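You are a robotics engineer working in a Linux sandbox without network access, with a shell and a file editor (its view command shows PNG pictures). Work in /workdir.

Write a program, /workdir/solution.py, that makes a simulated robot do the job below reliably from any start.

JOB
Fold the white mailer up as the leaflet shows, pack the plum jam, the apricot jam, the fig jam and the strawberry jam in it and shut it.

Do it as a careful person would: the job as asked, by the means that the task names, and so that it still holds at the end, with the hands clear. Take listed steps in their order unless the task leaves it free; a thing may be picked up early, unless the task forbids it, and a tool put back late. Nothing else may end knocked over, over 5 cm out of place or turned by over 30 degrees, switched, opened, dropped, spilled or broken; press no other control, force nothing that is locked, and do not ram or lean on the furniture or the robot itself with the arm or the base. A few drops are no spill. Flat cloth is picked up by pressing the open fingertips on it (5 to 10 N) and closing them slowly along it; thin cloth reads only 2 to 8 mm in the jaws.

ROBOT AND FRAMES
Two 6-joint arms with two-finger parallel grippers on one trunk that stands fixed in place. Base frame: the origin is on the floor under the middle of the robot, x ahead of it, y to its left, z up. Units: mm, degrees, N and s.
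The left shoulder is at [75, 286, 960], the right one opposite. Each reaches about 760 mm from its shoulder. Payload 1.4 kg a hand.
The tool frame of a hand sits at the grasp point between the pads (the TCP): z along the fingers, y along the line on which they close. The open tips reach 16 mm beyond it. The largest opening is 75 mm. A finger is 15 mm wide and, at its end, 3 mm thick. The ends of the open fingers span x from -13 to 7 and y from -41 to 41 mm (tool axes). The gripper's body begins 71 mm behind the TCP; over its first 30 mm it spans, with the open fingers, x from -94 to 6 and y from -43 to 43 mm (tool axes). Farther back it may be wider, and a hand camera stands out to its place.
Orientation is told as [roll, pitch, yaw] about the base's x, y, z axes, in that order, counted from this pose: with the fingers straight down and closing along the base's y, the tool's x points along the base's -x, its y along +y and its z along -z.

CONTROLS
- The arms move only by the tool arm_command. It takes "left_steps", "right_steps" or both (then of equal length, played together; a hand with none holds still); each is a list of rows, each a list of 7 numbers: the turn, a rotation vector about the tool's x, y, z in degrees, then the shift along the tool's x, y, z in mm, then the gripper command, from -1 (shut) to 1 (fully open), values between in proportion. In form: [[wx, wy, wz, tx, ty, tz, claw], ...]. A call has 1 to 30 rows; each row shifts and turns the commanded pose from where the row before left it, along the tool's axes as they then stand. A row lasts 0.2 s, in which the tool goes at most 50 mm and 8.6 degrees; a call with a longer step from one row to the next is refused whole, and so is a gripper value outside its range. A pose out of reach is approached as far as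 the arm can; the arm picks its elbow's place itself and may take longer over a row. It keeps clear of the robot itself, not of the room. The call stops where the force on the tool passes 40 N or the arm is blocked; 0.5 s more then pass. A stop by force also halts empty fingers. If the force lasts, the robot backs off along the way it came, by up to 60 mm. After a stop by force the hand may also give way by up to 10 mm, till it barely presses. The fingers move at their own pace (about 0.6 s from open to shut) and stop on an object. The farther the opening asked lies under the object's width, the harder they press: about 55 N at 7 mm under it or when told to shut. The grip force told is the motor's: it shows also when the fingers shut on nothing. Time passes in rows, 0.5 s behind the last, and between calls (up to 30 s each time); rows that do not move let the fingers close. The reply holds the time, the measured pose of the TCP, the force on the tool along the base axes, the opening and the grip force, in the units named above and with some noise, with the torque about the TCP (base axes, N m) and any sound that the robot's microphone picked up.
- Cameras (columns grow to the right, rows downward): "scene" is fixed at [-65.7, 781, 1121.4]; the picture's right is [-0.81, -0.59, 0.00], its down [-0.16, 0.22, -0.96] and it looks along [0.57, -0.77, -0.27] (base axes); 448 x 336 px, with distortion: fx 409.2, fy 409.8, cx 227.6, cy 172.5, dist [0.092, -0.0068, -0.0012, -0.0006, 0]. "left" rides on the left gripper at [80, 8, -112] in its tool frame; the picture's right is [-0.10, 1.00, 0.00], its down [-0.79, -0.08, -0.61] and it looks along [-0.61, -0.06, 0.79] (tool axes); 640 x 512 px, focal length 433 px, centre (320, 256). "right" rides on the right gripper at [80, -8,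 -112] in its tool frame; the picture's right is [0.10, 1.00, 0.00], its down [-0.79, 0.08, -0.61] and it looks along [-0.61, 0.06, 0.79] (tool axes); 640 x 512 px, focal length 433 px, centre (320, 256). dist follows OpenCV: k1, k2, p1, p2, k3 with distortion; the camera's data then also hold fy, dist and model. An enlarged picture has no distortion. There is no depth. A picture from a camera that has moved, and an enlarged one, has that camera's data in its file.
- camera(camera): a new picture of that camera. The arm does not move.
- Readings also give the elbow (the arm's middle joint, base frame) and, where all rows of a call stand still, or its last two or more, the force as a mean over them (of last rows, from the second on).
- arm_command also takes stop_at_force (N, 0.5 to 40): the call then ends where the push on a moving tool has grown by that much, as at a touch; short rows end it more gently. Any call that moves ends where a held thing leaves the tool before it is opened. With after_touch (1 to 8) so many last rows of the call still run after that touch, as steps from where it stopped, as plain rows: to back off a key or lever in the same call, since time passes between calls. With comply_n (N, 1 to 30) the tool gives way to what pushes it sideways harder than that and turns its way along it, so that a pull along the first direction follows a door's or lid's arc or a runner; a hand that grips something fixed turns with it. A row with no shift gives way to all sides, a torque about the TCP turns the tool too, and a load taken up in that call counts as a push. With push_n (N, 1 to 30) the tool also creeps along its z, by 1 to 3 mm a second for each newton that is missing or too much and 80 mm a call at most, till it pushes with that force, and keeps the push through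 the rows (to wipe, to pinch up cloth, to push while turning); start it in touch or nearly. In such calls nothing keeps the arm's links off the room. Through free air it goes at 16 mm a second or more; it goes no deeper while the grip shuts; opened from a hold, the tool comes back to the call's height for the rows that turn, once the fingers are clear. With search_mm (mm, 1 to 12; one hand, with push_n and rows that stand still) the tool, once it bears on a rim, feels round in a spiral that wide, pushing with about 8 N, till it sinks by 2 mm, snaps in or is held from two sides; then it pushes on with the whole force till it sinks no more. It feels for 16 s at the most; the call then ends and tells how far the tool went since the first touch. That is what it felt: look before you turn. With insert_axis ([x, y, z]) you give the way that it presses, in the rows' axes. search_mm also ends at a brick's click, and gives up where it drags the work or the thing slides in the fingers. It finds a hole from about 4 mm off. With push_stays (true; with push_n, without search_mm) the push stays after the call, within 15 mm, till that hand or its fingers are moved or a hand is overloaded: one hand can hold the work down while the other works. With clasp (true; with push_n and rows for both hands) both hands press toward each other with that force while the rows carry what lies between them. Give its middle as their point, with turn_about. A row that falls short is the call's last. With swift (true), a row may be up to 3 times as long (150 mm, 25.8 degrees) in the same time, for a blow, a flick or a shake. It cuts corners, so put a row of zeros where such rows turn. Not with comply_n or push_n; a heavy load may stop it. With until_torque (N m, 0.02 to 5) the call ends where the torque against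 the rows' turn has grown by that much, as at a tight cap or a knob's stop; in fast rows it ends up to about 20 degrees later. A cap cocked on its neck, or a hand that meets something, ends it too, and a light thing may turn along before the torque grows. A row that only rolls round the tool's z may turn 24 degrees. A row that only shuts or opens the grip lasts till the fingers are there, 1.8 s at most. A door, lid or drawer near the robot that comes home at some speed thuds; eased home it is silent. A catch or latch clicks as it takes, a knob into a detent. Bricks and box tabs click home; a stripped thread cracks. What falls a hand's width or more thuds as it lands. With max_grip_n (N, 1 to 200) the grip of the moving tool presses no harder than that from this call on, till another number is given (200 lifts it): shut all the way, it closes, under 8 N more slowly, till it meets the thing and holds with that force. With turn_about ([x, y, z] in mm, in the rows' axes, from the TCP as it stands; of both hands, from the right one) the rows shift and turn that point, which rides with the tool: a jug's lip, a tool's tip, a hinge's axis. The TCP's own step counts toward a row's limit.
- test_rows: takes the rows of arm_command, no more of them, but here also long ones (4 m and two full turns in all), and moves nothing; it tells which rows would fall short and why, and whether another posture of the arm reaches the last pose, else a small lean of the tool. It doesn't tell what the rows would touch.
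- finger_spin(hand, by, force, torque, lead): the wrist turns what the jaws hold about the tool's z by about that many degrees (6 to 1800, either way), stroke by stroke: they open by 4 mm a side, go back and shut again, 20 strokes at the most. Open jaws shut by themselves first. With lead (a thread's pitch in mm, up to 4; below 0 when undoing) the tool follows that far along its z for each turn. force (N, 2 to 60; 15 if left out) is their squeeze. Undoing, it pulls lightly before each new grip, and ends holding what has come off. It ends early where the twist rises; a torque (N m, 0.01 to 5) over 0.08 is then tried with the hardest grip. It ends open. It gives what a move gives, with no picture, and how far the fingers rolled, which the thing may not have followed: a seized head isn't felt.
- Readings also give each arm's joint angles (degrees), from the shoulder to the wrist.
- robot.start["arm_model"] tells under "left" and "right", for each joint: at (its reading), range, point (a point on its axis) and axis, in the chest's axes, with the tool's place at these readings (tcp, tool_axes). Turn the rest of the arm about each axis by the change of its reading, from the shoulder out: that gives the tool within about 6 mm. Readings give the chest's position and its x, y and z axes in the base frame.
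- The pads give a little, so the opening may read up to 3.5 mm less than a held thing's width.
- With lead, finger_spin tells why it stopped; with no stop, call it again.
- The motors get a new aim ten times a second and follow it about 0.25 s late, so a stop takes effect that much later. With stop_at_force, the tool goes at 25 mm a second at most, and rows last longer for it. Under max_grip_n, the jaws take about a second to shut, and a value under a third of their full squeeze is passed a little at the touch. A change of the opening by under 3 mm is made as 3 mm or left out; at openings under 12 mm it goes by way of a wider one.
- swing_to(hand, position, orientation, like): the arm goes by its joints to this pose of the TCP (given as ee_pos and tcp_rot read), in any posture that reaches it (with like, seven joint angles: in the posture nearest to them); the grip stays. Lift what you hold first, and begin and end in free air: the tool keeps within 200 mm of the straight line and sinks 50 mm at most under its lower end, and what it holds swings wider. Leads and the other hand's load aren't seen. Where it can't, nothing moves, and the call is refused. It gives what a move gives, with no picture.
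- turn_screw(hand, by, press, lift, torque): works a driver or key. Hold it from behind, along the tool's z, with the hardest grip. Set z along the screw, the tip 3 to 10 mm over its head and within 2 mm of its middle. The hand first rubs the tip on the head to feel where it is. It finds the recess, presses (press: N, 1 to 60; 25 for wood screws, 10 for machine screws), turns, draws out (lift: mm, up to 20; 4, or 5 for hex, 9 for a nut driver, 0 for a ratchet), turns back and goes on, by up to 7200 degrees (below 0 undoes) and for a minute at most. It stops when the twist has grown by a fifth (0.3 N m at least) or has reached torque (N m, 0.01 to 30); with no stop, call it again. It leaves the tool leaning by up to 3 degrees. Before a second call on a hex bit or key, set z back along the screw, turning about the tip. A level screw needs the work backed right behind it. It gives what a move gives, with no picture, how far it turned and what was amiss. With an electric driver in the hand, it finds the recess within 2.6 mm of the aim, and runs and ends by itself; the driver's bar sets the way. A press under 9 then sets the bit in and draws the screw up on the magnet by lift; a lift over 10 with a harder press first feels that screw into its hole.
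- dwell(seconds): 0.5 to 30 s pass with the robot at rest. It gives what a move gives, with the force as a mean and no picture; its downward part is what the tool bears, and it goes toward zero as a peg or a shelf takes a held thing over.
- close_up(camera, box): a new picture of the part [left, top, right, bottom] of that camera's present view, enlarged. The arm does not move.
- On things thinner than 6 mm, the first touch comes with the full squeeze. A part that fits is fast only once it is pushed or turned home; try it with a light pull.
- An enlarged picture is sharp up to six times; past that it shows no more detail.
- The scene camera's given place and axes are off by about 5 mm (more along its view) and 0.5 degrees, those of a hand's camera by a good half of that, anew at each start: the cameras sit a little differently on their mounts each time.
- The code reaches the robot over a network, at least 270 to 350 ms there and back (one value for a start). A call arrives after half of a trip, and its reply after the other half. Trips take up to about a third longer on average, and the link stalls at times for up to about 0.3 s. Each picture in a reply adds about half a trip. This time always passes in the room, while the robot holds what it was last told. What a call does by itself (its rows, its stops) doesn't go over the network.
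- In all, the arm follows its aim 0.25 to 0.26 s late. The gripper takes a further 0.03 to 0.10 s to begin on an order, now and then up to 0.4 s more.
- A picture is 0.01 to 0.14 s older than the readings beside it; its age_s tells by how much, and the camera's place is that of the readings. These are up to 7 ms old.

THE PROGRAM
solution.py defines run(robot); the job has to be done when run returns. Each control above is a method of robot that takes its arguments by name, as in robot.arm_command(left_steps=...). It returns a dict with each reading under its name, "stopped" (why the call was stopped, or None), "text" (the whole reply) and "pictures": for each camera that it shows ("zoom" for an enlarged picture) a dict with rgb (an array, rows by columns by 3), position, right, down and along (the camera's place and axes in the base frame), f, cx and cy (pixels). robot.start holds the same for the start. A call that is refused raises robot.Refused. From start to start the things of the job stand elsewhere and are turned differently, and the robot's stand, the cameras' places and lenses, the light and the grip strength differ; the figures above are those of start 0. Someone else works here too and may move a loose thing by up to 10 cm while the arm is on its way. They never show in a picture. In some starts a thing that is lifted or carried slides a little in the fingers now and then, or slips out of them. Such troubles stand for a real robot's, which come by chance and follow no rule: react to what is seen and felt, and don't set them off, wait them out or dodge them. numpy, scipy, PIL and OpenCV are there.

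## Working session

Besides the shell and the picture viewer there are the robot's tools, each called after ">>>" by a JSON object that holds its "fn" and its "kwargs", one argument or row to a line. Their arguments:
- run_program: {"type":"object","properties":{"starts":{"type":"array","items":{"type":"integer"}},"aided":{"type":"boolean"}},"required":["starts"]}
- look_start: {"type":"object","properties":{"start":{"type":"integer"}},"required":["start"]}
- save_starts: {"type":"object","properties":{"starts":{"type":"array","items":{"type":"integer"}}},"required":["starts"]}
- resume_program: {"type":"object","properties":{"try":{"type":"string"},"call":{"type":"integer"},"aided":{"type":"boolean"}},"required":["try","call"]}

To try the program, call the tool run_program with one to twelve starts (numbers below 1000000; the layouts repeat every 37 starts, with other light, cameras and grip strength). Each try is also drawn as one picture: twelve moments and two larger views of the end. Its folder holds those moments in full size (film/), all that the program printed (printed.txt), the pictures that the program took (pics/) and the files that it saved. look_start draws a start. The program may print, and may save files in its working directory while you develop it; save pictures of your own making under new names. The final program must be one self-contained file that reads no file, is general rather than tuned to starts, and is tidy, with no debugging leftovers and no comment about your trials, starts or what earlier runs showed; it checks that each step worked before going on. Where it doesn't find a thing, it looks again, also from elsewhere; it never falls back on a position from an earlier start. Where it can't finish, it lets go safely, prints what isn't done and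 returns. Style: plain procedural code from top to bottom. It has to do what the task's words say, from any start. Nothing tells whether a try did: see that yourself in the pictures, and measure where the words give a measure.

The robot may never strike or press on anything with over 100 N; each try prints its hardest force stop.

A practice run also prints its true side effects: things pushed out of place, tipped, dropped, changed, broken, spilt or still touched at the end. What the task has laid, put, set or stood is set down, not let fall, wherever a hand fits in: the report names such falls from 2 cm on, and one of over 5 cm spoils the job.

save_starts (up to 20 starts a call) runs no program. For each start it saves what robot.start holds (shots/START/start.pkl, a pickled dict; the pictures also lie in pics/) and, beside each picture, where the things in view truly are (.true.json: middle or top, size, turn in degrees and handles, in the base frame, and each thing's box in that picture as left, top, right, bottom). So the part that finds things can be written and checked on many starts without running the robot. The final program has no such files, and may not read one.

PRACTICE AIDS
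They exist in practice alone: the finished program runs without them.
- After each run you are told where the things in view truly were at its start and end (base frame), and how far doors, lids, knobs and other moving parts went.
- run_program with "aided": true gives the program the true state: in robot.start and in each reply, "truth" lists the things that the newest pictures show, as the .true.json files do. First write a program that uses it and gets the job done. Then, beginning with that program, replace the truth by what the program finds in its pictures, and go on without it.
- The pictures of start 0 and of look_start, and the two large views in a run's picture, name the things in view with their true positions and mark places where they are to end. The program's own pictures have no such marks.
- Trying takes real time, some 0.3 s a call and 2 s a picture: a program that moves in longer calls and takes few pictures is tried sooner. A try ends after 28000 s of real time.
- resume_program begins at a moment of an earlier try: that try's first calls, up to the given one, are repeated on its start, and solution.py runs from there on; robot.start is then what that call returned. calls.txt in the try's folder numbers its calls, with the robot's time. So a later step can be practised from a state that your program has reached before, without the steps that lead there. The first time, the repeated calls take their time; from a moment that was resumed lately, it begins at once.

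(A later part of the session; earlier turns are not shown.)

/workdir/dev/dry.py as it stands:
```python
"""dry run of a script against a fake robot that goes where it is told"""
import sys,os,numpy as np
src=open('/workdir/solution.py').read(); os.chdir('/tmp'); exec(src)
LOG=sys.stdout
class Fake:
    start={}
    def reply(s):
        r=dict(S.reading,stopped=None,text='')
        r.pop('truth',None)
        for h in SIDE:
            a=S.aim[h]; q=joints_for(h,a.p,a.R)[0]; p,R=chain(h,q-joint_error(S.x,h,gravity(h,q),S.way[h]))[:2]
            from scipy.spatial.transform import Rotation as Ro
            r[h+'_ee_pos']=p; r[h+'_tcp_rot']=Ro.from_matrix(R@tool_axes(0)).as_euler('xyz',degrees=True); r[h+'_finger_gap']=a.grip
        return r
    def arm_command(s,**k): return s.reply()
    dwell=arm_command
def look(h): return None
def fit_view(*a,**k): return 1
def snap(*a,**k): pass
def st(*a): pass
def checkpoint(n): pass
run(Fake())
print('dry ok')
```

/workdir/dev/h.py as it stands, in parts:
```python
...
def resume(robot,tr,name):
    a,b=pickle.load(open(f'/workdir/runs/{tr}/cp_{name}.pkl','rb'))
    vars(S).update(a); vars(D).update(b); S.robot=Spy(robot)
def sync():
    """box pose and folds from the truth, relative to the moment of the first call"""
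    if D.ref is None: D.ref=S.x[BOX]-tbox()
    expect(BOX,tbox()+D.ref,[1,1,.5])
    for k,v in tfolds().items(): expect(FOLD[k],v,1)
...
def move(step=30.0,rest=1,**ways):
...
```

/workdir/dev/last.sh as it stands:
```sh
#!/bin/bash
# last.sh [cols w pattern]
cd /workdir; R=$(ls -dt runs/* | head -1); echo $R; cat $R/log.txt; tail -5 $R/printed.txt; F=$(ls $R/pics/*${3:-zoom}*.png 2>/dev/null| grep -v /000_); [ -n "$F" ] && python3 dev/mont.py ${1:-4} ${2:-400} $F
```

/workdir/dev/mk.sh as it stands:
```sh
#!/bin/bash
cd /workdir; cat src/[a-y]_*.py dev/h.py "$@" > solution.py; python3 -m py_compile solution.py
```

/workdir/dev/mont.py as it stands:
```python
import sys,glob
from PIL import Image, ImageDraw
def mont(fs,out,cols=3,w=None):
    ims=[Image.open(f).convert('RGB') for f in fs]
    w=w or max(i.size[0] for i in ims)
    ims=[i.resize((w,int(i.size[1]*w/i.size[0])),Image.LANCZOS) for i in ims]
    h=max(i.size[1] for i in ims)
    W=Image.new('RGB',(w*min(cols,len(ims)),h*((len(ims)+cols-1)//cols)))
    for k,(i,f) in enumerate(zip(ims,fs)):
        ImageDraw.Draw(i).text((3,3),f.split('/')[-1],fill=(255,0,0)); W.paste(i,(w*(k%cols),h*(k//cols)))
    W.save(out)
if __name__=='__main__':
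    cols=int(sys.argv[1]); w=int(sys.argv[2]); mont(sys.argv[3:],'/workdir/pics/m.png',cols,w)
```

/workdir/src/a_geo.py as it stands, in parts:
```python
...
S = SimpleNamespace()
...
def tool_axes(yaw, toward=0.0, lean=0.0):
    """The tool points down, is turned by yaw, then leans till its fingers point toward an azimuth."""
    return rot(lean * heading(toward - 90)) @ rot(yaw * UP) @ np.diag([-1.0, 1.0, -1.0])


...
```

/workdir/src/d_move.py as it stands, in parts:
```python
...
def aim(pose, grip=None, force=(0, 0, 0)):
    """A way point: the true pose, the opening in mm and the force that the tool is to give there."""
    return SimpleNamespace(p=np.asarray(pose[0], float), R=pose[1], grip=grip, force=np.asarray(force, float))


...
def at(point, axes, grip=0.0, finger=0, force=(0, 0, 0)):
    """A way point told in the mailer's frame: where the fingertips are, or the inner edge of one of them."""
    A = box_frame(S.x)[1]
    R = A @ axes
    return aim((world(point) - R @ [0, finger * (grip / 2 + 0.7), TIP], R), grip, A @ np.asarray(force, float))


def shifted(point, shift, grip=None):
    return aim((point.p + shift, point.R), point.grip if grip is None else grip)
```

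>>> {"fn": "resume_program", "kwargs": {
  "try": "019_start35",
  "call": 39,
  "aided": true
}}

```text
start 35: the program ran to its end; ended at 124 s after 15 calls; force stops 0; side effects: jam box is still touched; jam box front is still touched; picture: runs/021_start35/film.png
truly, at the start (base frame, mm): white mailer middle [388.0, 149.0, 771.0], turned -86.0 degrees; plum jam middle [497.0, -108.0, 799.0], turned -120.0 degrees; white mailer inside top [392.0, 149.0, 773.0], turned -86.0 degrees; apricot jam middle [443.0, -167.0, 799.0], turned -144.0 degrees; fig jam middle [502.0, -221.0, 799.0], turned -120.0 degrees; strawberry jam middle [556.0, -162.0, 799.0], turned -144.0 degrees; white mailer front wall middle [300.0, 142.0, 771.0], turned to 0.0 degrees (shut 90.0, open 0.0); white mailer right front ear middle [309.0, 32.0, 771.0], turned to -0.0 degrees (shut 90.0, open 0.0); white mailer right inner wall middle [402.0, -40.0, 771.0], turned to 0.0 degrees (shut 90.0, open 0.0); white mailer right wall top middle [400.0, -6.0, 771.0], turned to 0.0 degrees (shut 90.0, open 0.0); white mailer right outer wall middle [397.0, 29.0, 771.0], turned to -0.0 degrees (shut 90.0, open 0.0); jam tray middle [499.0, -164.0, 776.0], turned -132.0 degrees; white mailer left front ear middle [293.0, 252.0, 771.0], turned to -0.0 degrees (shut 90.0, open 0.0); white mailer left outer wall middle [379.0, 268.0, 771.0], turned to -0.0 degrees (shut 90.0, open 0.0); white mailer back wall middle [477.0, 155.0, 771.0], turned to -0.0 degrees (shut 90.0, open 0.0); white mailer right back ear middle [484.0, 45.0, 771.0], turned to 0.0 degrees (shut 90.0, open 0.0)
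truly, at the end (base frame, mm): white mailer middle [388.0, 149.0, 771.0], turned -86.0 degrees; plum jam middle [497.0, -108.0, 799.0], turned -120.0 degrees; white mailer inside top [392.0, 149.0, 773.0], turned -86.0 degrees; apricot jam middle [443.0, -167.0, 799.0], turned -144.0 degrees; fig jam middle [502.0, -221.0, 799.0], turned -120.0 degrees; strawberry jam middle [556.0, -162.0, 799.0], turned -144.0 degrees; white mailer front wall middle [301.0, 143.0, 779.0], turned to 14.8 degrees (shut 90.0, open 0.0); white mailer back wall middle [477.0, 156.0, 772.0], turned to 0.0 degrees (shut 90.0, open 0.0); white mailer left front ear middle [294.0, 253.0, 779.0], turned to 0.0 degrees (shut 90.0, open 0.0); white mailer right back ear middle [484.0, 45.0, 772.0], turned to 0.0 degrees (shut 90.0, open 0.0); white mailer right outer wall middle [397.0, 29.0, 771.0], turned to 0.0 degrees (shut 90.0, open 0.0); white mailer left back ear middle [468.0, 266.0, 772.0], turned to 0.0 degrees (shut 90.0, open 0.0); white mailer left outer wall middle [380.0, 269.0, 771.0], turned to 0.0 degrees (shut 90.0, open 0.0); white mailer lid middle [564.0, 162.0, 772.0], turned to -0.0 degrees (shut 90.0, open 0.0); white mailer right front ear middle [310.0, 33.0, 779.0], turned to 0.0 degrees (shut 90.0, open 0.0); white mailer right wall top middle [399.0, -5.0, 772.0], turned to -0.0 degrees (shut 90.0, open 0.0)
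truly, parts that move: white mailer front wall turns from 90 (shut) to 0 (open) degrees: 0 at the start, 0 to 39.8 on the way, 14.8 at the end; white mailer right front ear turns from 90 (shut) to 0 (open) degrees: -0 at the start, -0 to -0 on the way, 0 at the end; white mailer right inner wall turns from 90 (shut) to 0 (open) degrees: 0 at the start, 0 to 0 on the way, 0 at the end; white mailer right wall top turns from 90 (shut) to 0 (open) degrees: 0 at the start, 0 to 0 on the way, -0 at the end; white mailer right outer wall turns from 90 (shut) to 0 (open) degrees: -0 at the start, -0 to -0 on the way, 0 at the end; white mailer left front ear turns from 90 (shut) to 0 (open) degrees: -0 at the start, -0 to -0 on the way, 0 at the end; white mailer left outer wall turns from 90 (shut) to 0 (open) degrees: -0 at the start, -0 to -0 on the way, 0 at the end; white mailer back wall turns from 90 (shut) to 0 (open) degrees: -0 at the start, -0 to 0.1 on the way, 0 at the end
```

```bash
cd /workdir; dev/last.sh 3 520
```

```text
runs/021_start35
40 below l [-110.    32.6   -4.1] e [-3.   2.6  2.6] F [-8.5 -2.3 19.9] g 39.5  B[388. 149.   4.]
41 in l [-96.1  30.1  -3.8] e [0.9 0.1 2.8] F [-13.2   0.4   6.6] g 40.3 r [26.2  1.2 -8.4] e [ -8.8  -3.8 -10.4] F [ 5.5 -2.4 18.1] g 0.0  B[388. 149.   4.]
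42 a3 l [-95.8  29.8  -2.5] e [ 1.2 -0.2  0.8] F [-8.2 -1.8  1.2] g 40.6  B[388. 149.   4.]
43 a6 l [-95.8  29.3  -0.5] e [ 1.  -0.7 -0.4] F [-7.1  0.6 -2.8] g 40.6 front=2 B[388. 149.   4.]
44 a10 l [-95.3  29.6   4.3] e [ 1.  -0.4  0.1] F [-7.7  0.5 -2.4] g 40.6 front=7 B[388. 149.   4.]
45 a15 l [-94.6  29.7   9.8] e [ 0.6 -0.3  0.2] F [-8.   1.  -3.2] g 40.6 front=12 B[388. 149.   4.]
46 a20 l [-93.6  29.6  14.5] e [ 0.1 -0.4 -0.4] F [-6.2  0.6 -3.9] g 40.6 front=16 B[388. 149.   4.]
47 a30 l [-90.8  30.4  23.4] e [-1.5  0.4 -1.4] F [-5.1  0.1 -4.1] g 40.6 front=25 B[388. 149.   4.]
48 a45 l [-82.7  30.4  36.4] e [-3.   0.4 -1.6] F [-5.6  1.7 -2.4] g 40.6 front=40 B[388. 149.   4.]
== checkpoint a45 call 49
50 a45 l [-85.3  31.1  35.8] e [-5.6  1.1 -2.2] F [-0.9 -1.4 -1.8] g 40.3 front=38 B[388. 149.   4.]
51 back35 l [-91.5  31.6  30.5] e [-2.1  1.6 -1. ] F [ 1.4 -0.9  0.2] g 40.0 front=18 B[388. 149.   4.]
52 back25 l [-97.3  31.9  22.2] e [-2.3  1.9  0.8] F [-0.3  0.9  1.2] g 40.0 front=15 B[388. 149.   4.]
53 5s front=15 B[388. 149.   4.]
== checkpoint b call 54
```

```bash
cd /workdir
cat > dev/e8.py <<'E'
def run(robot):
    resume(robot,'021_start35','b')
    y=30; g=40
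    def P(u,z,f=(0,0,0),t=14,d=0):
        R=tool_axes(-90,0,t); return at(np.array([u,y,z])+d*R[:,2],R,g,-1,f)
    def arc(a,f=0,fz=0,r=62.5,d=12,t=14):
        c,s=np.cos(np.radians(a)),np.sin(np.radians(a))
        return P(-57.5-r*c-1.4*s,1.4+r*s-1.4*c,(f,0,fz),t,d)
    RH=tool_axes(15,95,43)
    H=lambda z,f=0,b=0,v=-60: at([40,v,z],RH,0,force=[-b,0,-f])
    move(10,right=[H(20,0,0,5),H(20),H(2,18,3)]); st('hold','right')
    def cyc(A,back,t=14,t0=None):
        for a in A: move(4,left=[arc(a,3,t=t,d=12)])
        st(f'a{a}','left'); snap()
        move(6,left=[arc(a,0,r=68,t=t0 or t) for a in back]); st('back','left')
    cyc((30,45,60),(45,25))
    cyc((45,60,75,90),(75,60,45,30))
    S.robot.dwell(seconds=20); st('20s')
    cyc((45,60,75,90,105),(90,75,60,45),t=25,t0=14)
    cyc((60,75,90,105,120),(105,90,75,60),t=38,t0=20)
    S.robot.dwell(seconds=20); st('20s')
    checkpoint('b')
E
dev/mk.sh dev/e8.py; python3 dev/dry.py
```

```text
dry ok
```

>>> {"fn": "resume_program", "kwargs": {
  "try": "021_start35",
  "call": 54,
  "aided": true
}}

```text
start 35: the program ran to its end; ended at 224 s after 28 calls; force stops 0; side effects: jam box is still touched; picture: runs/022_start35/film.png
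truly, at the start (base frame, mm): white mailer middle [388.0, 149.0, 771.0], turned -86.0 degrees; plum jam middle [497.0, -108.0, 799.0], turned -120.0 degrees; white mailer inside top [392.0, 149.0, 773.0], turned -86.0 degrees; apricot jam middle [443.0, -167.0, 799.0], turned -144.0 degrees; fig jam middle [502.0, -221.0, 799.0], turned -120.0 degrees; strawberry jam middle [556.0, -162.0, 799.0], turned -144.0 degrees; white mailer front wall middle [300.0, 142.0, 771.0], turned to 0.0 degrees (shut 90.0, open 0.0); white mailer right front ear middle [309.0, 32.0, 771.0], turned to -0.0 degrees (shut 90.0, open 0.0); white mailer right inner wall middle [402.0, -40.0, 771.0], turned to 0.0 degrees (shut 90.0, open 0.0); white mailer right wall top middle [400.0, -6.0, 771.0], turned to 0.0 degrees (shut 90.0, open 0.0); white mailer right outer wall middle [397.0, 29.0, 771.0], turned to -0.0 degrees (shut 90.0, open 0.0); jam tray middle [499.0, -164.0, 776.0], turned -132.0 degrees; white mailer left front ear middle [293.0, 252.0, 771.0], turned to -0.0 degrees (shut 90.0, open 0.0); white mailer left outer wall middle [379.0, 268.0, 771.0], turned to -0.0 degrees (shut 90.0, open 0.0); white mailer back wall middle [477.0, 155.0, 771.0], turned to -0.0 degrees (shut 90.0, open 0.0); white mailer right back ear middle [484.0, 45.0, 771.0], turned to 0.0 degrees (shut 90.0, open 0.0)
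truly, at the end (base frame, mm): white mailer middle [387.0, 151.0, 771.0], turned -86.0 degrees; plum jam middle [497.0, -108.0, 799.0], turned -120.0 degrees; white mailer inside top [391.0, 151.0, 773.0], turned -86.0 degrees; apricot jam middle [443.0, -167.0, 799.0], turned -144.0 degrees; fig jam middle [502.0, -221.0, 799.0], turned -120.0 degrees; strawberry jam middle [556.0, -162.0, 799.0], turned -144.0 degrees; white mailer right outer wall middle [395.0, 31.0, 772.0], turned to 0.0 degrees (shut 90.0, open 0.0); white mailer right back ear middle [482.0, 46.0, 772.0], turned to 0.1 degrees (shut 90.0, open 0.0); white mailer front wall middle [299.0, 145.0, 779.0], turned to 14.5 degrees (shut 90.0, open 0.0); white mailer right wall top middle [397.0, -4.0, 772.0], turned to -0.0 degrees (shut 90.0, open 0.0); white mailer back wall middle [476.0, 157.0, 772.0], turned to 0.1 degrees (shut 90.0, open 0.0); white mailer left front ear middle [293.0, 255.0, 779.0], turned to 0.0 degrees (shut 90.0, open 0.0); white mailer right inner wall middle [400.0, -38.0, 772.0], turned to -0.0 degrees (shut 90.0, open 0.0); white mailer right front ear middle [308.0, 34.0, 779.0], turned to 0.0 degrees (shut 90.0, open 0.0); white mailer left outer wall middle [379.0, 270.0, 772.0], turned to -0.0 degrees (shut 90.0, open 0.0); white mailer right lid wing middle [570.0, 63.0, 772.0], turned to -0.0 degrees (shut 90.0, open 0.0)
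truly, parts that move: white mailer front wall turns from 90 (shut) to 0 (open) degrees: 0 at the start, 0 to 39.8 on the way, 14.5 at the end; white mailer right front ear turns from 90 (shut) to 0 (open) degrees: -0 at the start, -0 to -0 on the way, 0 at the end; white mailer right inner wall turns from 90 (shut) to 0 (open) degrees: 0 at the start, 0 to 0 on the way, -0 at the end; white mailer right wall top turns from 90 (shut) to 0 (open) degrees: 0 at the start, 0 to 0 on the way, -0 at the end; white mailer right outer wall turns from 90 (shut) to 0 (open) degrees: -0 at the start, -0 to -0 on the way, 0 at the end; white mailer left front ear turns from 90 (shut) to 0 (open) degrees: -0 at the start, -0 to -0 on the way, 0 at the end; white mailer left outer wall turns from 90 (shut) to 0 (open) degrees: -0 at the start, -0 to -0 on the way, -0 at the end; white mailer back wall turns from 90 (shut) to 0 (open) degrees: -0 at the start, -0 to 0.1 on the way, 0.1 at the end
```

```bash
cd /workdir; dev/last.sh 3 520
```

```text
runs/022_start35
55 hold r [ 29.7 -67.6  -7.9] e [-10.3  -7.6  -9.9] F [ 3.2 -2.9 19. ] g 0.0 front=14 B[388. 149.   4.]
58 a60 l [-56.7  26.6  52.1] e [10.3 -3.4  3.9] F [ 0.9 -0.3 -0.5] g 40.0 front=14 B[388. 149.   4.]
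60 back l [-97.3  32.3  23.2] e [-0.6  2.3  1. ] F [-0.2  0.4  0.2] g 40.0 front=14 B[388. 149.   4.]
64 a90 l [-23.5  27.1  62.2] e [12.4 -2.9  4.9] F [-2.   1.9 -0.4] g 40.0 front=14 B[388. 149.   4.]
66 back l [-96.1  30.6  26.8] e [-2.   0.6 -0.8] F [-0.5  1.2  0.1] g 40.0 front=14 B[388. 149.   4.]
67 20s front=14 B[388. 150.   4.]
72 a105 l [-10.5  28.9  65.5] e [ 8.3 -1.1  5.5] F [-0.9  0.8  1. ] g 40.0 front=14 B[387. 150.   4.]
74 back l [-84.9  31.3  41.1] e [-1.3  1.3 -0.8] F [ 0.9 -1.4  0.5] g 40.0 front=14 B[387. 150.   4.]
79 a120 l [ 1.3 30.8 64. ] e [5.  0.8 4.4] F [-1.5  1.2  0.9] g 40.0 front=14 B[387. 150.   4.]
81 back l [-71.5  30.7  53.8] e [-2.3  0.7 -1.6] F [ 1.5 -1.5 -0.6] g 40.0 front=14 B[387. 150.   4.]
82 20s front=14 B[387. 151.   4.]
== checkpoint b call 82
```

View /workdir/pics/m.png

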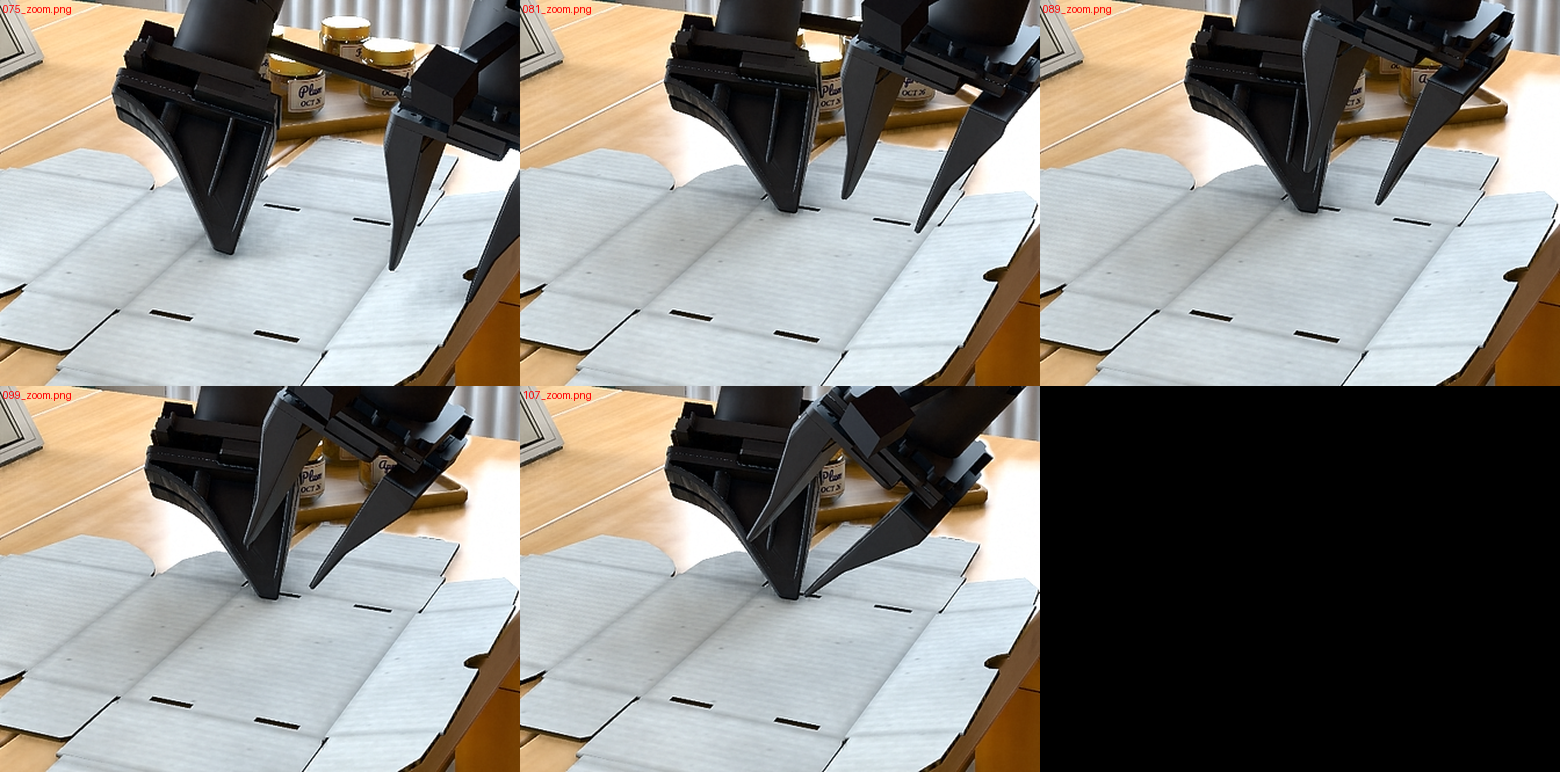

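```bash
cd /workdir
python3 - <<'E'
s=open('dev/e8.py').read()
s=s.replace("    cyc((30,45,60),(45,25))","    move(6,left=[arc(25,r=72),arc(13,r=72),arc(14,5)])\n    cyc((20,30,45,60),(45,25))")
s=s.replace("cyc((45,60,75,90),","cyc((30,45,60,75,90),").replace("st(f'a{a}','left'); snap()","st(f'a{a}','left')").replace("arc(a,3,t=t","arc(a,4.5,t=t").replace("    checkpoint('b')","    snap(); checkpoint('b')")
open('dev/e8.py','w').write(s)
E
dev/mk.sh dev/e8.py; python3 dev/dry.py
```

```text
dry ok
```

>>> {"fn": "resume_program", "kwargs": {
  "try": "021_start35",
  "call": 54,
  "aided": true
}}

```text
start 35: the program ran to its end; ended at 229 s after 28 calls; force stops 0; side effects: jam box is still touched; picture: runs/023_start35/film.png
truly, at the start (base frame, mm): white mailer middle [388.0, 149.0, 771.0], turned -86.0 degrees; plum jam middle [497.0, -108.0, 799.0], turned -120.0 degrees; white mailer inside top [392.0, 149.0, 773.0], turned -86.0 degrees; apricot jam middle [443.0, -167.0, 799.0], turned -144.0 degrees; fig jam middle [502.0, -221.0, 799.0], turned -120.0 degrees; strawberry jam middle [556.0, -162.0, 799.0], turned -144.0 degrees; white mailer front wall middle [300.0, 142.0, 771.0], turned to 0.0 degrees (shut 90.0, open 0.0); white mailer right front ear middle [309.0, 32.0, 771.0], turned to -0.0 degrees (shut 90.0, open 0.0); white mailer right inner wall middle [402.0, -40.0, 771.0], turned to 0.0 degrees (shut 90.0, open 0.0); white mailer right wall top middle [400.0, -6.0, 771.0], turned to 0.0 degrees (shut 90.0, open 0.0); white mailer right outer wall middle [397.0, 29.0, 771.0], turned to -0.0 degrees (shut 90.0, open 0.0); jam tray middle [499.0, -164.0, 776.0], turned -132.0 degrees; white mailer left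 front ear middle [293.0, 252.0, 771.0], turned to -0.0 degrees (shut 90.0, open 0.0); white mailer left outer wall middle [379.0, 268.0, 771.0], turned to -0.0 degrees (shut 90.0, open 0.0); white mailer back wall middle [477.0, 155.0, 771.0], turned to -0.0 degrees (shut 90.0, open 0.0); white mailer right back ear middle [484.0, 45.0, 771.0], turned to 0.0 degrees (shut 90.0, open 0.0)
truly, at the end (base frame, mm): white mailer middle [397.0, 156.0, 771.0], turned -92.0 degrees; plum jam middle [497.0, -108.0, 799.0], turned -120.0 degrees; white mailer inside top [401.0, 156.0, 773.0], turned -92.0 degrees; apricot jam middle [443.0, -167.0, 799.0], turned -144.0 degrees; fig jam middle [502.0, -221.0, 799.0], turned -120.0 degrees; strawberry jam middle [556.0, -162.0, 799.0], turned -144.0 degrees; white mailer front wall middle [321.0, 160.0, 797.0], turned to 53.4 degrees (shut 90.0, open 0.0); white mailer right outer wall middle [391.0, 36.0, 772.0], turned to 0.0 degrees (shut 90.0, open 0.0); white mailer right back ear middle [479.0, 42.0, 772.0], turned to 0.0 degrees (shut 90.0, open 0.0); white mailer right wall top middle [390.0, 2.0, 772.0], turned to -0.0 degrees (shut 90.0, open 0.0); white mailer back wall middle [486.0, 152.0, 772.0], turned to 0.1 degrees (shut 90.0, open 0.0); white mailer left front ear middle [326.0, 270.0, 796.0], turned to 0.0 degrees (shut 90.0, open 0.0); white mailer right front ear middle [316.0, 49.0, 796.0], turned to 0.0 degrees (shut 90.0, open 0.0); white mailer right inner wall middle [388.0, -33.0, 772.0], turned to -0.0 degrees (shut 90.0, open 0.0); white mailer right lid wing middle [569.0, 48.0, 772.0], turned to -0.0 degrees (shut 90.0, open 0.0); white mailer left outer wall middle [402.0, 276.0, 772.0],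 turned to 0.0 degrees (shut 90.0, open 0.0)
truly, parts that move: white mailer front wall turns from 90 (shut) to 0 (open) degrees: 0 at the start, 0 to 121.5 on the way, 53.4 at the end; white mailer right front ear turns from 90 (shut) to 0 (open) degrees: -0 at the start, -0 to -0 on the way, 0 at the end; white mailer right inner wall turns from 90 (shut) to 0 (open) degrees: 0 at the start, 0 to 0 on the way, -0 at the end; white mailer right wall top turns from 90 (shut) to 0 (open) degrees: 0 at the start, 0 to 0 on the way, -0 at the end; white mailer right outer wall turns from 90 (shut) to 0 (open) degrees: -0 at the start, -0 to -0 on the way, 0 at the end; white mailer left front ear turns from 90 (shut) to 0 (open) degrees: -0 at the start, -0 to -0 on the way, 0 at the end; white mailer left outer wall turns from 90 (shut) to 0 (open) degrees: -0 at the start, -0 to 0.1 on the way, 0 at the end; white mailer back wall turns from 90 (shut) to 0 (open) degrees: -0 at the start, -0 to 0.1 on the way, 0.1 at the end
```

```bash
cd /workdir; dev/last.sh 3 520
```

```text
runs/023_start35
55 hold r [ 28.9 -67.5  -8. ] e [-11.1  -7.5 -10. ] F [ 2.5 -3.3 19.3] g 0.0 front=14 B[388. 149.   4.]
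60 a60 l [-63.3  31.8  49.5] e [3.6 1.8 1.3] F [-3.2  1.9 -3. ] g 40.3 front=60 B[391. 151.   2.]
61 back l [-97.8  31.1  22.4] e [-1.   1.1  0.2] F [1.  0.3 0.6] g 40.0 front=28 B[391. 151.   2.]
66 a90 l [-30.4  30.2  60.1] e [5.5 0.2 2.8] F [-4.5  1.6 -1.1] g 40.3 front=87 B[397. 155.  -2.]
67 back l [-95.4  31.2  28.1] e [-1.3  1.2  0.5] F [0.3 1.3 0.5] g 40.0 front=43 B[397. 155.  -2.]
68 20s front=43 B[396. 156.  -2.]
73 a105 l [-14.1  29.2  63.9] e [ 4.7 -0.8  3.9] F [-3.3  1.   0.9] g 40.3 front=104 B[397. 156.  -2.]
74 back l [-84.8  29.9  40.9] e [-1.2 -0.1 -0.9] F [ 0.4 -0.3  0.1] g 40.0 front=54 B[397. 156.  -2.]
79 a120 l [-0.3 31.6 62.9] e [3.5 1.6 3.4] F [-3.8  0.2  2.1] g 40.3 front=122 B[397. 156.  -2.]
80 back l [-70.1  30.9  54.2] e [-1.   0.9 -1.2] F [ 0.3 -0.1  0.4] g 40.0 front=53 B[397. 156.  -2.]
81 20s front=53 B[397. 156.  -2.]
== checkpoint b call 82
```

```bash
cd /workdir
cat > dev/e9.py <<'E'
def run(robot):
    resume(robot,'020_start35','down')
    g=50
    def P(v,z,f=(0,0,0),t=8): return at([0,v,z],tool_axes(0,-90,t),g,1,f)
    def arc(a,r=127,f=2.5,t=8):
        c,s=np.cos(np.radians(a)),np.sin(np.radians(a))
        return P(88.2+r*c+1.4*s,1.4+r*s-1.4*c,(0,-f*c,-f*s+1),t)
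    RH=tool_axes(0,85,38)
    H=lambda z,f=0,b=0: at([0,-55,z],RH,0,force=[0,b,-f])
    move(3,left=[P(219,-1,(0,0,-4))],right=[H(2,22,0)]); st('down','left','right')
    move(3,left=[P(215,-1,(0,-11,-4))],right=[H(2,22,8)]); st('in','left','right')
    for A in ((1,2,4,7),(10,),(13,),(16,),(20,),(25,),(30,),(37,),(45,)):
        move(3,left=[arc(a,127-a/8,f=10) for a in A]); st(f'a{A[-1]}','left')
        if A[0]==16: snap(100,(0,150,30))
    checkpoint('a45')
E
dev/mk.sh dev/e9.py; python3 dev/dry.py
```

```text
dry ok
```

>>> {"fn": "resume_program", "kwargs": {
  "try": "020_start35",
  "call": 39,
  "aided": true
}}

```text
start 35: the program ran to its end; ended at 117 s after 12 calls; force stops 0; side effects: jam box is still touched; picture: runs/024_start35/film.png
truly, at the start (base frame, mm): white mailer middle [388.0, 149.0, 771.0], turned -86.0 degrees; plum jam middle [497.0, -108.0, 799.0], turned -120.0 degrees; white mailer inside top [392.0, 149.0, 773.0], turned -86.0 degrees; apricot jam middle [443.0, -167.0, 799.0], turned -144.0 degrees; fig jam middle [502.0, -221.0, 799.0], turned -120.0 degrees; strawberry jam middle [556.0, -162.0, 799.0], turned -144.0 degrees; white mailer front wall middle [300.0, 142.0, 771.0], turned to 0.0 degrees (shut 90.0, open 0.0); white mailer right front ear middle [309.0, 32.0, 771.0], turned to -0.0 degrees (shut 90.0, open 0.0); white mailer right inner wall middle [402.0, -40.0, 771.0], turned to 0.0 degrees (shut 90.0, open 0.0); white mailer right wall top middle [400.0, -6.0, 771.0], turned to 0.0 degrees (shut 90.0, open 0.0); white mailer right outer wall middle [397.0, 29.0, 771.0], turned to -0.0 degrees (shut 90.0, open 0.0); jam tray middle [499.0, -164.0, 776.0], turned -132.0 degrees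; white mailer left front ear middle [293.0, 252.0, 771.0], turned to -0.0 degrees (shut 90.0, open 0.0); white mailer left outer wall middle [379.0, 268.0, 771.0], turned to -0.0 degrees (shut 90.0, open 0.0); white mailer back wall middle [477.0, 155.0, 771.0], turned to -0.0 degrees (shut 90.0, open 0.0); white mailer right back ear middle [484.0, 45.0, 771.0], turned to 0.0 degrees (shut 90.0, open 0.0)
truly, at the end (base frame, mm): white mailer middle [388.0, 150.0, 771.0], turned -86.0 degrees; white mailer inside top [392.0, 150.0, 773.0], turned -86.0 degrees; apricot jam middle [443.0, -167.0, 799.0], turned -144.0 degrees; fig jam middle [502.0, -221.0, 799.0], turned -120.0 degrees; white mailer right outer wall middle [397.0, 30.0, 771.0], turned to 0.0 degrees (shut 90.0, open 0.0); white mailer right wall top middle [399.0, -5.0, 772.0], turned to -0.0 degrees (shut 90.0, open 0.0); white mailer right front ear middle [309.0, 33.0, 772.0], turned to 0.0 degrees (shut 90.0, open 0.0); white mailer right back ear middle [483.0, 46.0, 772.0], turned to 0.0 degrees (shut 90.0, open 0.0); white mailer left wall top middle [377.0, 304.0, 772.0], turned to 9.7 degrees (shut 90.0, open 0.0); white mailer left outer wall middle [379.0, 269.0, 771.0], turned to -0.0 degrees (shut 90.0, open 0.0); white mailer left inner wall middle [374.0, 338.0, 777.0], turned to -1.6 degrees (shut 90.0, open 0.0); white mailer front wall middle [300.0, 143.0, 771.0], turned to 0.0 degrees (shut 90.0, open 0.0); white mailer back wall middle [477.0, 156.0, 772.0], turned to 0.0 degrees (shut 90.0, open 0.0); white mailer right inner wall middle [402.0, -39.0, 772.0], turned to -0.0 degrees (shut 90.0, open 0.0); white mailer left back ear middle [467.0, 266.0, 772.0], turned to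 -0.0 degrees (shut 90.0, open 0.0); white mailer left front ear middle [293.0, 254.0, 772.0], turned to 0.0 degrees (shut 90.0, open 0.0)
truly, parts that move: white mailer front wall turns from 90 (shut) to 0 (open) degrees: 0 at the start, 0 to 0 on the way, 0 at the end; white mailer right front ear turns from 90 (shut) to 0 (open) degrees: -0 at the start, -0 to -0 on the way, 0 at the end; white mailer right inner wall turns from 90 (shut) to 0 (open) degrees: 0 at the start, 0 to 0 on the way, -0 at the end; white mailer right wall top turns from 90 (shut) to 0 (open) degrees: 0 at the start, 0 to 0 on the way, -0 at the end; white mailer right outer wall turns from 90 (shut) to 0 (open) degrees: -0 at the start, -0 to -0 on the way, 0 at the end; white mailer left front ear turns from 90 (shut) to 0 (open) degrees: -0 at the start, -0 to -0 on the way, 0 at the end; white mailer left outer wall turns from 90 (shut) to 0 (open) degrees: -0 at the start, -0 to 5.3 on the way, -0 at the end; white mailer back wall turns from 90 (shut) to 0 (open) degrees: -0 at the start, -0 to -0 on the way, 0 at the end
```

```bash
cd /workdir; dev/last.sh 3 520
```

```text
runs/024_start35
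40 down l [ -0.  194.7   1.8] e [-0.   1.2 -0.8] F [2.  0.8 6.5] g 49.8 r [ -7.5 -62.2  -7.7] e [-7.5 -7.2 -9.7] F [ 0.5 -5.  24.6] g 0.0  B[388. 149.   4.]
41 in l [ -1.1 186.8   2.2] e [-1.1 -2.8 -0.4] F [2.  8.9 4.5] g 50.7 r [ -6.4 -59.5  -5.8] e [-6.4 -4.5 -7.8] F [  0.2 -13.4  26.4] g 0.0  B[388. 149.   4.]
42 a7 l [ -1.  186.2  17. ] e [-1.  -1.9 -2. ] F [-0.8  6.9 -1.2] g 50.7 oL=2 tL=4 iL=4 B[388. 149.   4.]
43 a10 l [ -0.9 184.3  23.6] e [-0.9 -2.5 -1.8] F [-0.2  8.  -0.4] g 50.7 oL=2 tL=7 iL=7 B[388. 149.   4.]
44 a13 l [ -1.1 181.8  29.5] e [-1.1 -3.4 -2.3] F [-0.2  6.5 -0.3] g 50.7 tL=12 iL=12 B[388. 149.   4.]
45 a16 l [ -0.9 180.2  35.2] e [-0.9 -3.1 -2.8] F [0.1 6.1 0. ] g 50.7 oL=2 tL=13 iL=13 B[388. 149.   4.]
47 a20 l [ -0.9 177.3  43. ] e [-0.9 -2.9 -3.2] F [0.9 5.  0.9] g 50.4 oL=5 tL=14 iL=14 B[388. 149.   4.]
48 a25 l [ -0.6 170.5  53.5] e [-0.6 -5.1 -2.6] F [-0.2  4.8  0.5] g 50.4 oL=5 tL=23 iL=15 B[388. 149.   4.]
49 a30 l [ -0.4 152.1  64.5] e [ -0.4 -18.1  -0.9] F [ 0.3 -0.1 -1. ] g 50.1 tL=10 iL=-2 B[388. 149.   4.]
50 a37 l [  1.  143.4  74.4] e [  1.  -18.   -3.1] F [ 0.   0.2 -1.2] g 50.1 tL=10 iL=-2 B[388. 149.   4.]
51 a45 l [  2.7 133.6  86.6] e [  2.7 -16.   -3.2] F [ 1.   0.  -0.6] g 50.1 tL=10 iL=-2 B[388. 150.   4.]
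== checkpoint a45 call 51
```

```bash
cd /workdir
cat > dev/e8.py <<'E'
def run(robot):
    resume(robot,'023_start35','b')
    y=30
    RH=tool_axes(15,95,43)
    H=lambda z,f=0,b=0,v=-60: at([45,v,z],RH,0,force=[-b,0,-f])
    move(10,left=[shifted(S.aim['left'],[0,0,30],0)],right=[shifted(S.aim['right'],[0,0,20])]); sync()
    move(10,right=[H(20),H(2,22,3)]); st('hold','right')
    def arc(a,f=0,r=50,t=25,o=2):
        c,s=np.cos(np.radians(a)),np.sin(np.radians(a)); o+=1.4
        return at([-57.5-r*c-o*s,y,1.4+r*s-o*c],tool_axes(-90,0,t),0,0,(f*s,0,f*c))
    move(10,left=[arc(45,r=85,t=14),arc(35,r=75,t=14),arc(40,r=52,t=14)])
    def cyc(A,back,hold=0):
        move(6,left=[arc(a,4,t=min(25,max(14,a-60))) for a in A])
        st(f'a{A[-1]}','left')
        if hold: S.robot.dwell(seconds=hold); st('held','left')
        move(8,left=[arc(a,0,t=min(25,max(14,a-60))) for a in back]); st('back','left')
    cyc((60,75,90),(75,60,45))
    cyc((60,75,90,105,120),(105,90,75,60,45))
    cyc((60,75,90,105,120),(105,90,75,60),30)
    cyc((75,90,105,120,135,150),(135,120,105,90,75,65))
    cyc((75,90,105,120,135,150,165),(150,135,120,105,90,75))
    snap(); checkpoint('b')
E
dev/mk.sh dev/e8.py; python3 dev/dry.py
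```

```text
dry ok
```

```bash
cd /workdir; ls; ls src dev; wc -l src/*.py dev/*.py; cat dev/e8.py
```

```text
__pycache__
dev
pics
runs
shots
solution.py
src
start0
summ.py
dev:
base.py
cal1.py
cal2.py
cal3.py
card.py
dry.py
e1.py
e2.py
e3.py
e4.py
e5.py
e6.py
e7.py
e8.py
e9.py
h.py
kin.py
kinfit.py
last.sh
mk.sh
mont.py
rect.py
vis0.py
x.py

src:
a_geo.py
b_card.py
c_est.py
d_move.py
e_find.py
  101 src/a_geo.py
   89 src/b_card.py
  285 src/c_est.py
  111 src/d_move.py
   38 src/e_find.py
   67 dev/base.py
   18 dev/cal1.py
   62 dev/cal2.py
   74 dev/cal3.py
   58 dev/card.py
   23 dev/dry.py
   16 dev/e1.py
   23 dev/e2.py
   12 dev/e3.py
   25 dev/e4.py
   10 dev/e5.py
   20 dev/e6.py
    7 dev/e7.py
   22 dev/e8.py
   15 dev/e9.py
  130 dev/h.py
   38 dev/kin.py
   16 dev/kinfit.py
   13 dev/mont.py
   14 dev/rect.py
   40 dev/vis0.py
   41 dev/x.py
 1368 total
def run(robot):
    resume(robot,'023_start35','b')
    y=30
    RH=tool_axes(15,95,43)
    H=lambda z,f=0,b=0,v=-60: at([45,v,z],RH,0,force=[-b,0,-f])
    move(10,left=[shifted(S.aim['left'],[0,0,30],0)],right=[shifted(S.aim['right'],[0,0,20])]); sync()
    move(10,right=[H(20),H(2,22,3)]); st('hold','right')
    def arc(a,f=0,r=50,t=25,o=2):
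        c,s=np.cos(np.radians(a)),np.sin(np.radians(a)); o+=1.4
        return at([-57.5-r*c-o*s,y,1.4+r*s-o*c],tool_axes(-90,0,t),0,0,(f*s,0,f*c))
    move(10,left=[arc(45,r=85,t=14),arc(35,r=75,t=14),arc(40,r=52,t=14)])
    def cyc(A,back,hold=0):
        move(6,left=[arc(a,4,t=min(25,max(14,a-60))) for a in A])
        st(f'a{A[-1]}','left')
        if hold: S.robot.dwell(seconds=hold); st('held','left')
        move(8,left=[arc(a,0,t=min(25,max(14,a-60))) for a in back]); st('back','left')
    cyc((60,75,90),(75,60,45))
    cyc((60,75,90,105,120),(105,90,75,60,45))
    cyc((60,75,90,105,120),(105,90,75,60),30)
    cyc((75,90,105,120,135,150),(135,120,105,90,75,65))
    cyc((75,90,105,120,135,150,165),(150,135,120,105,90,75))
    snap(); checkpoint('b')
```

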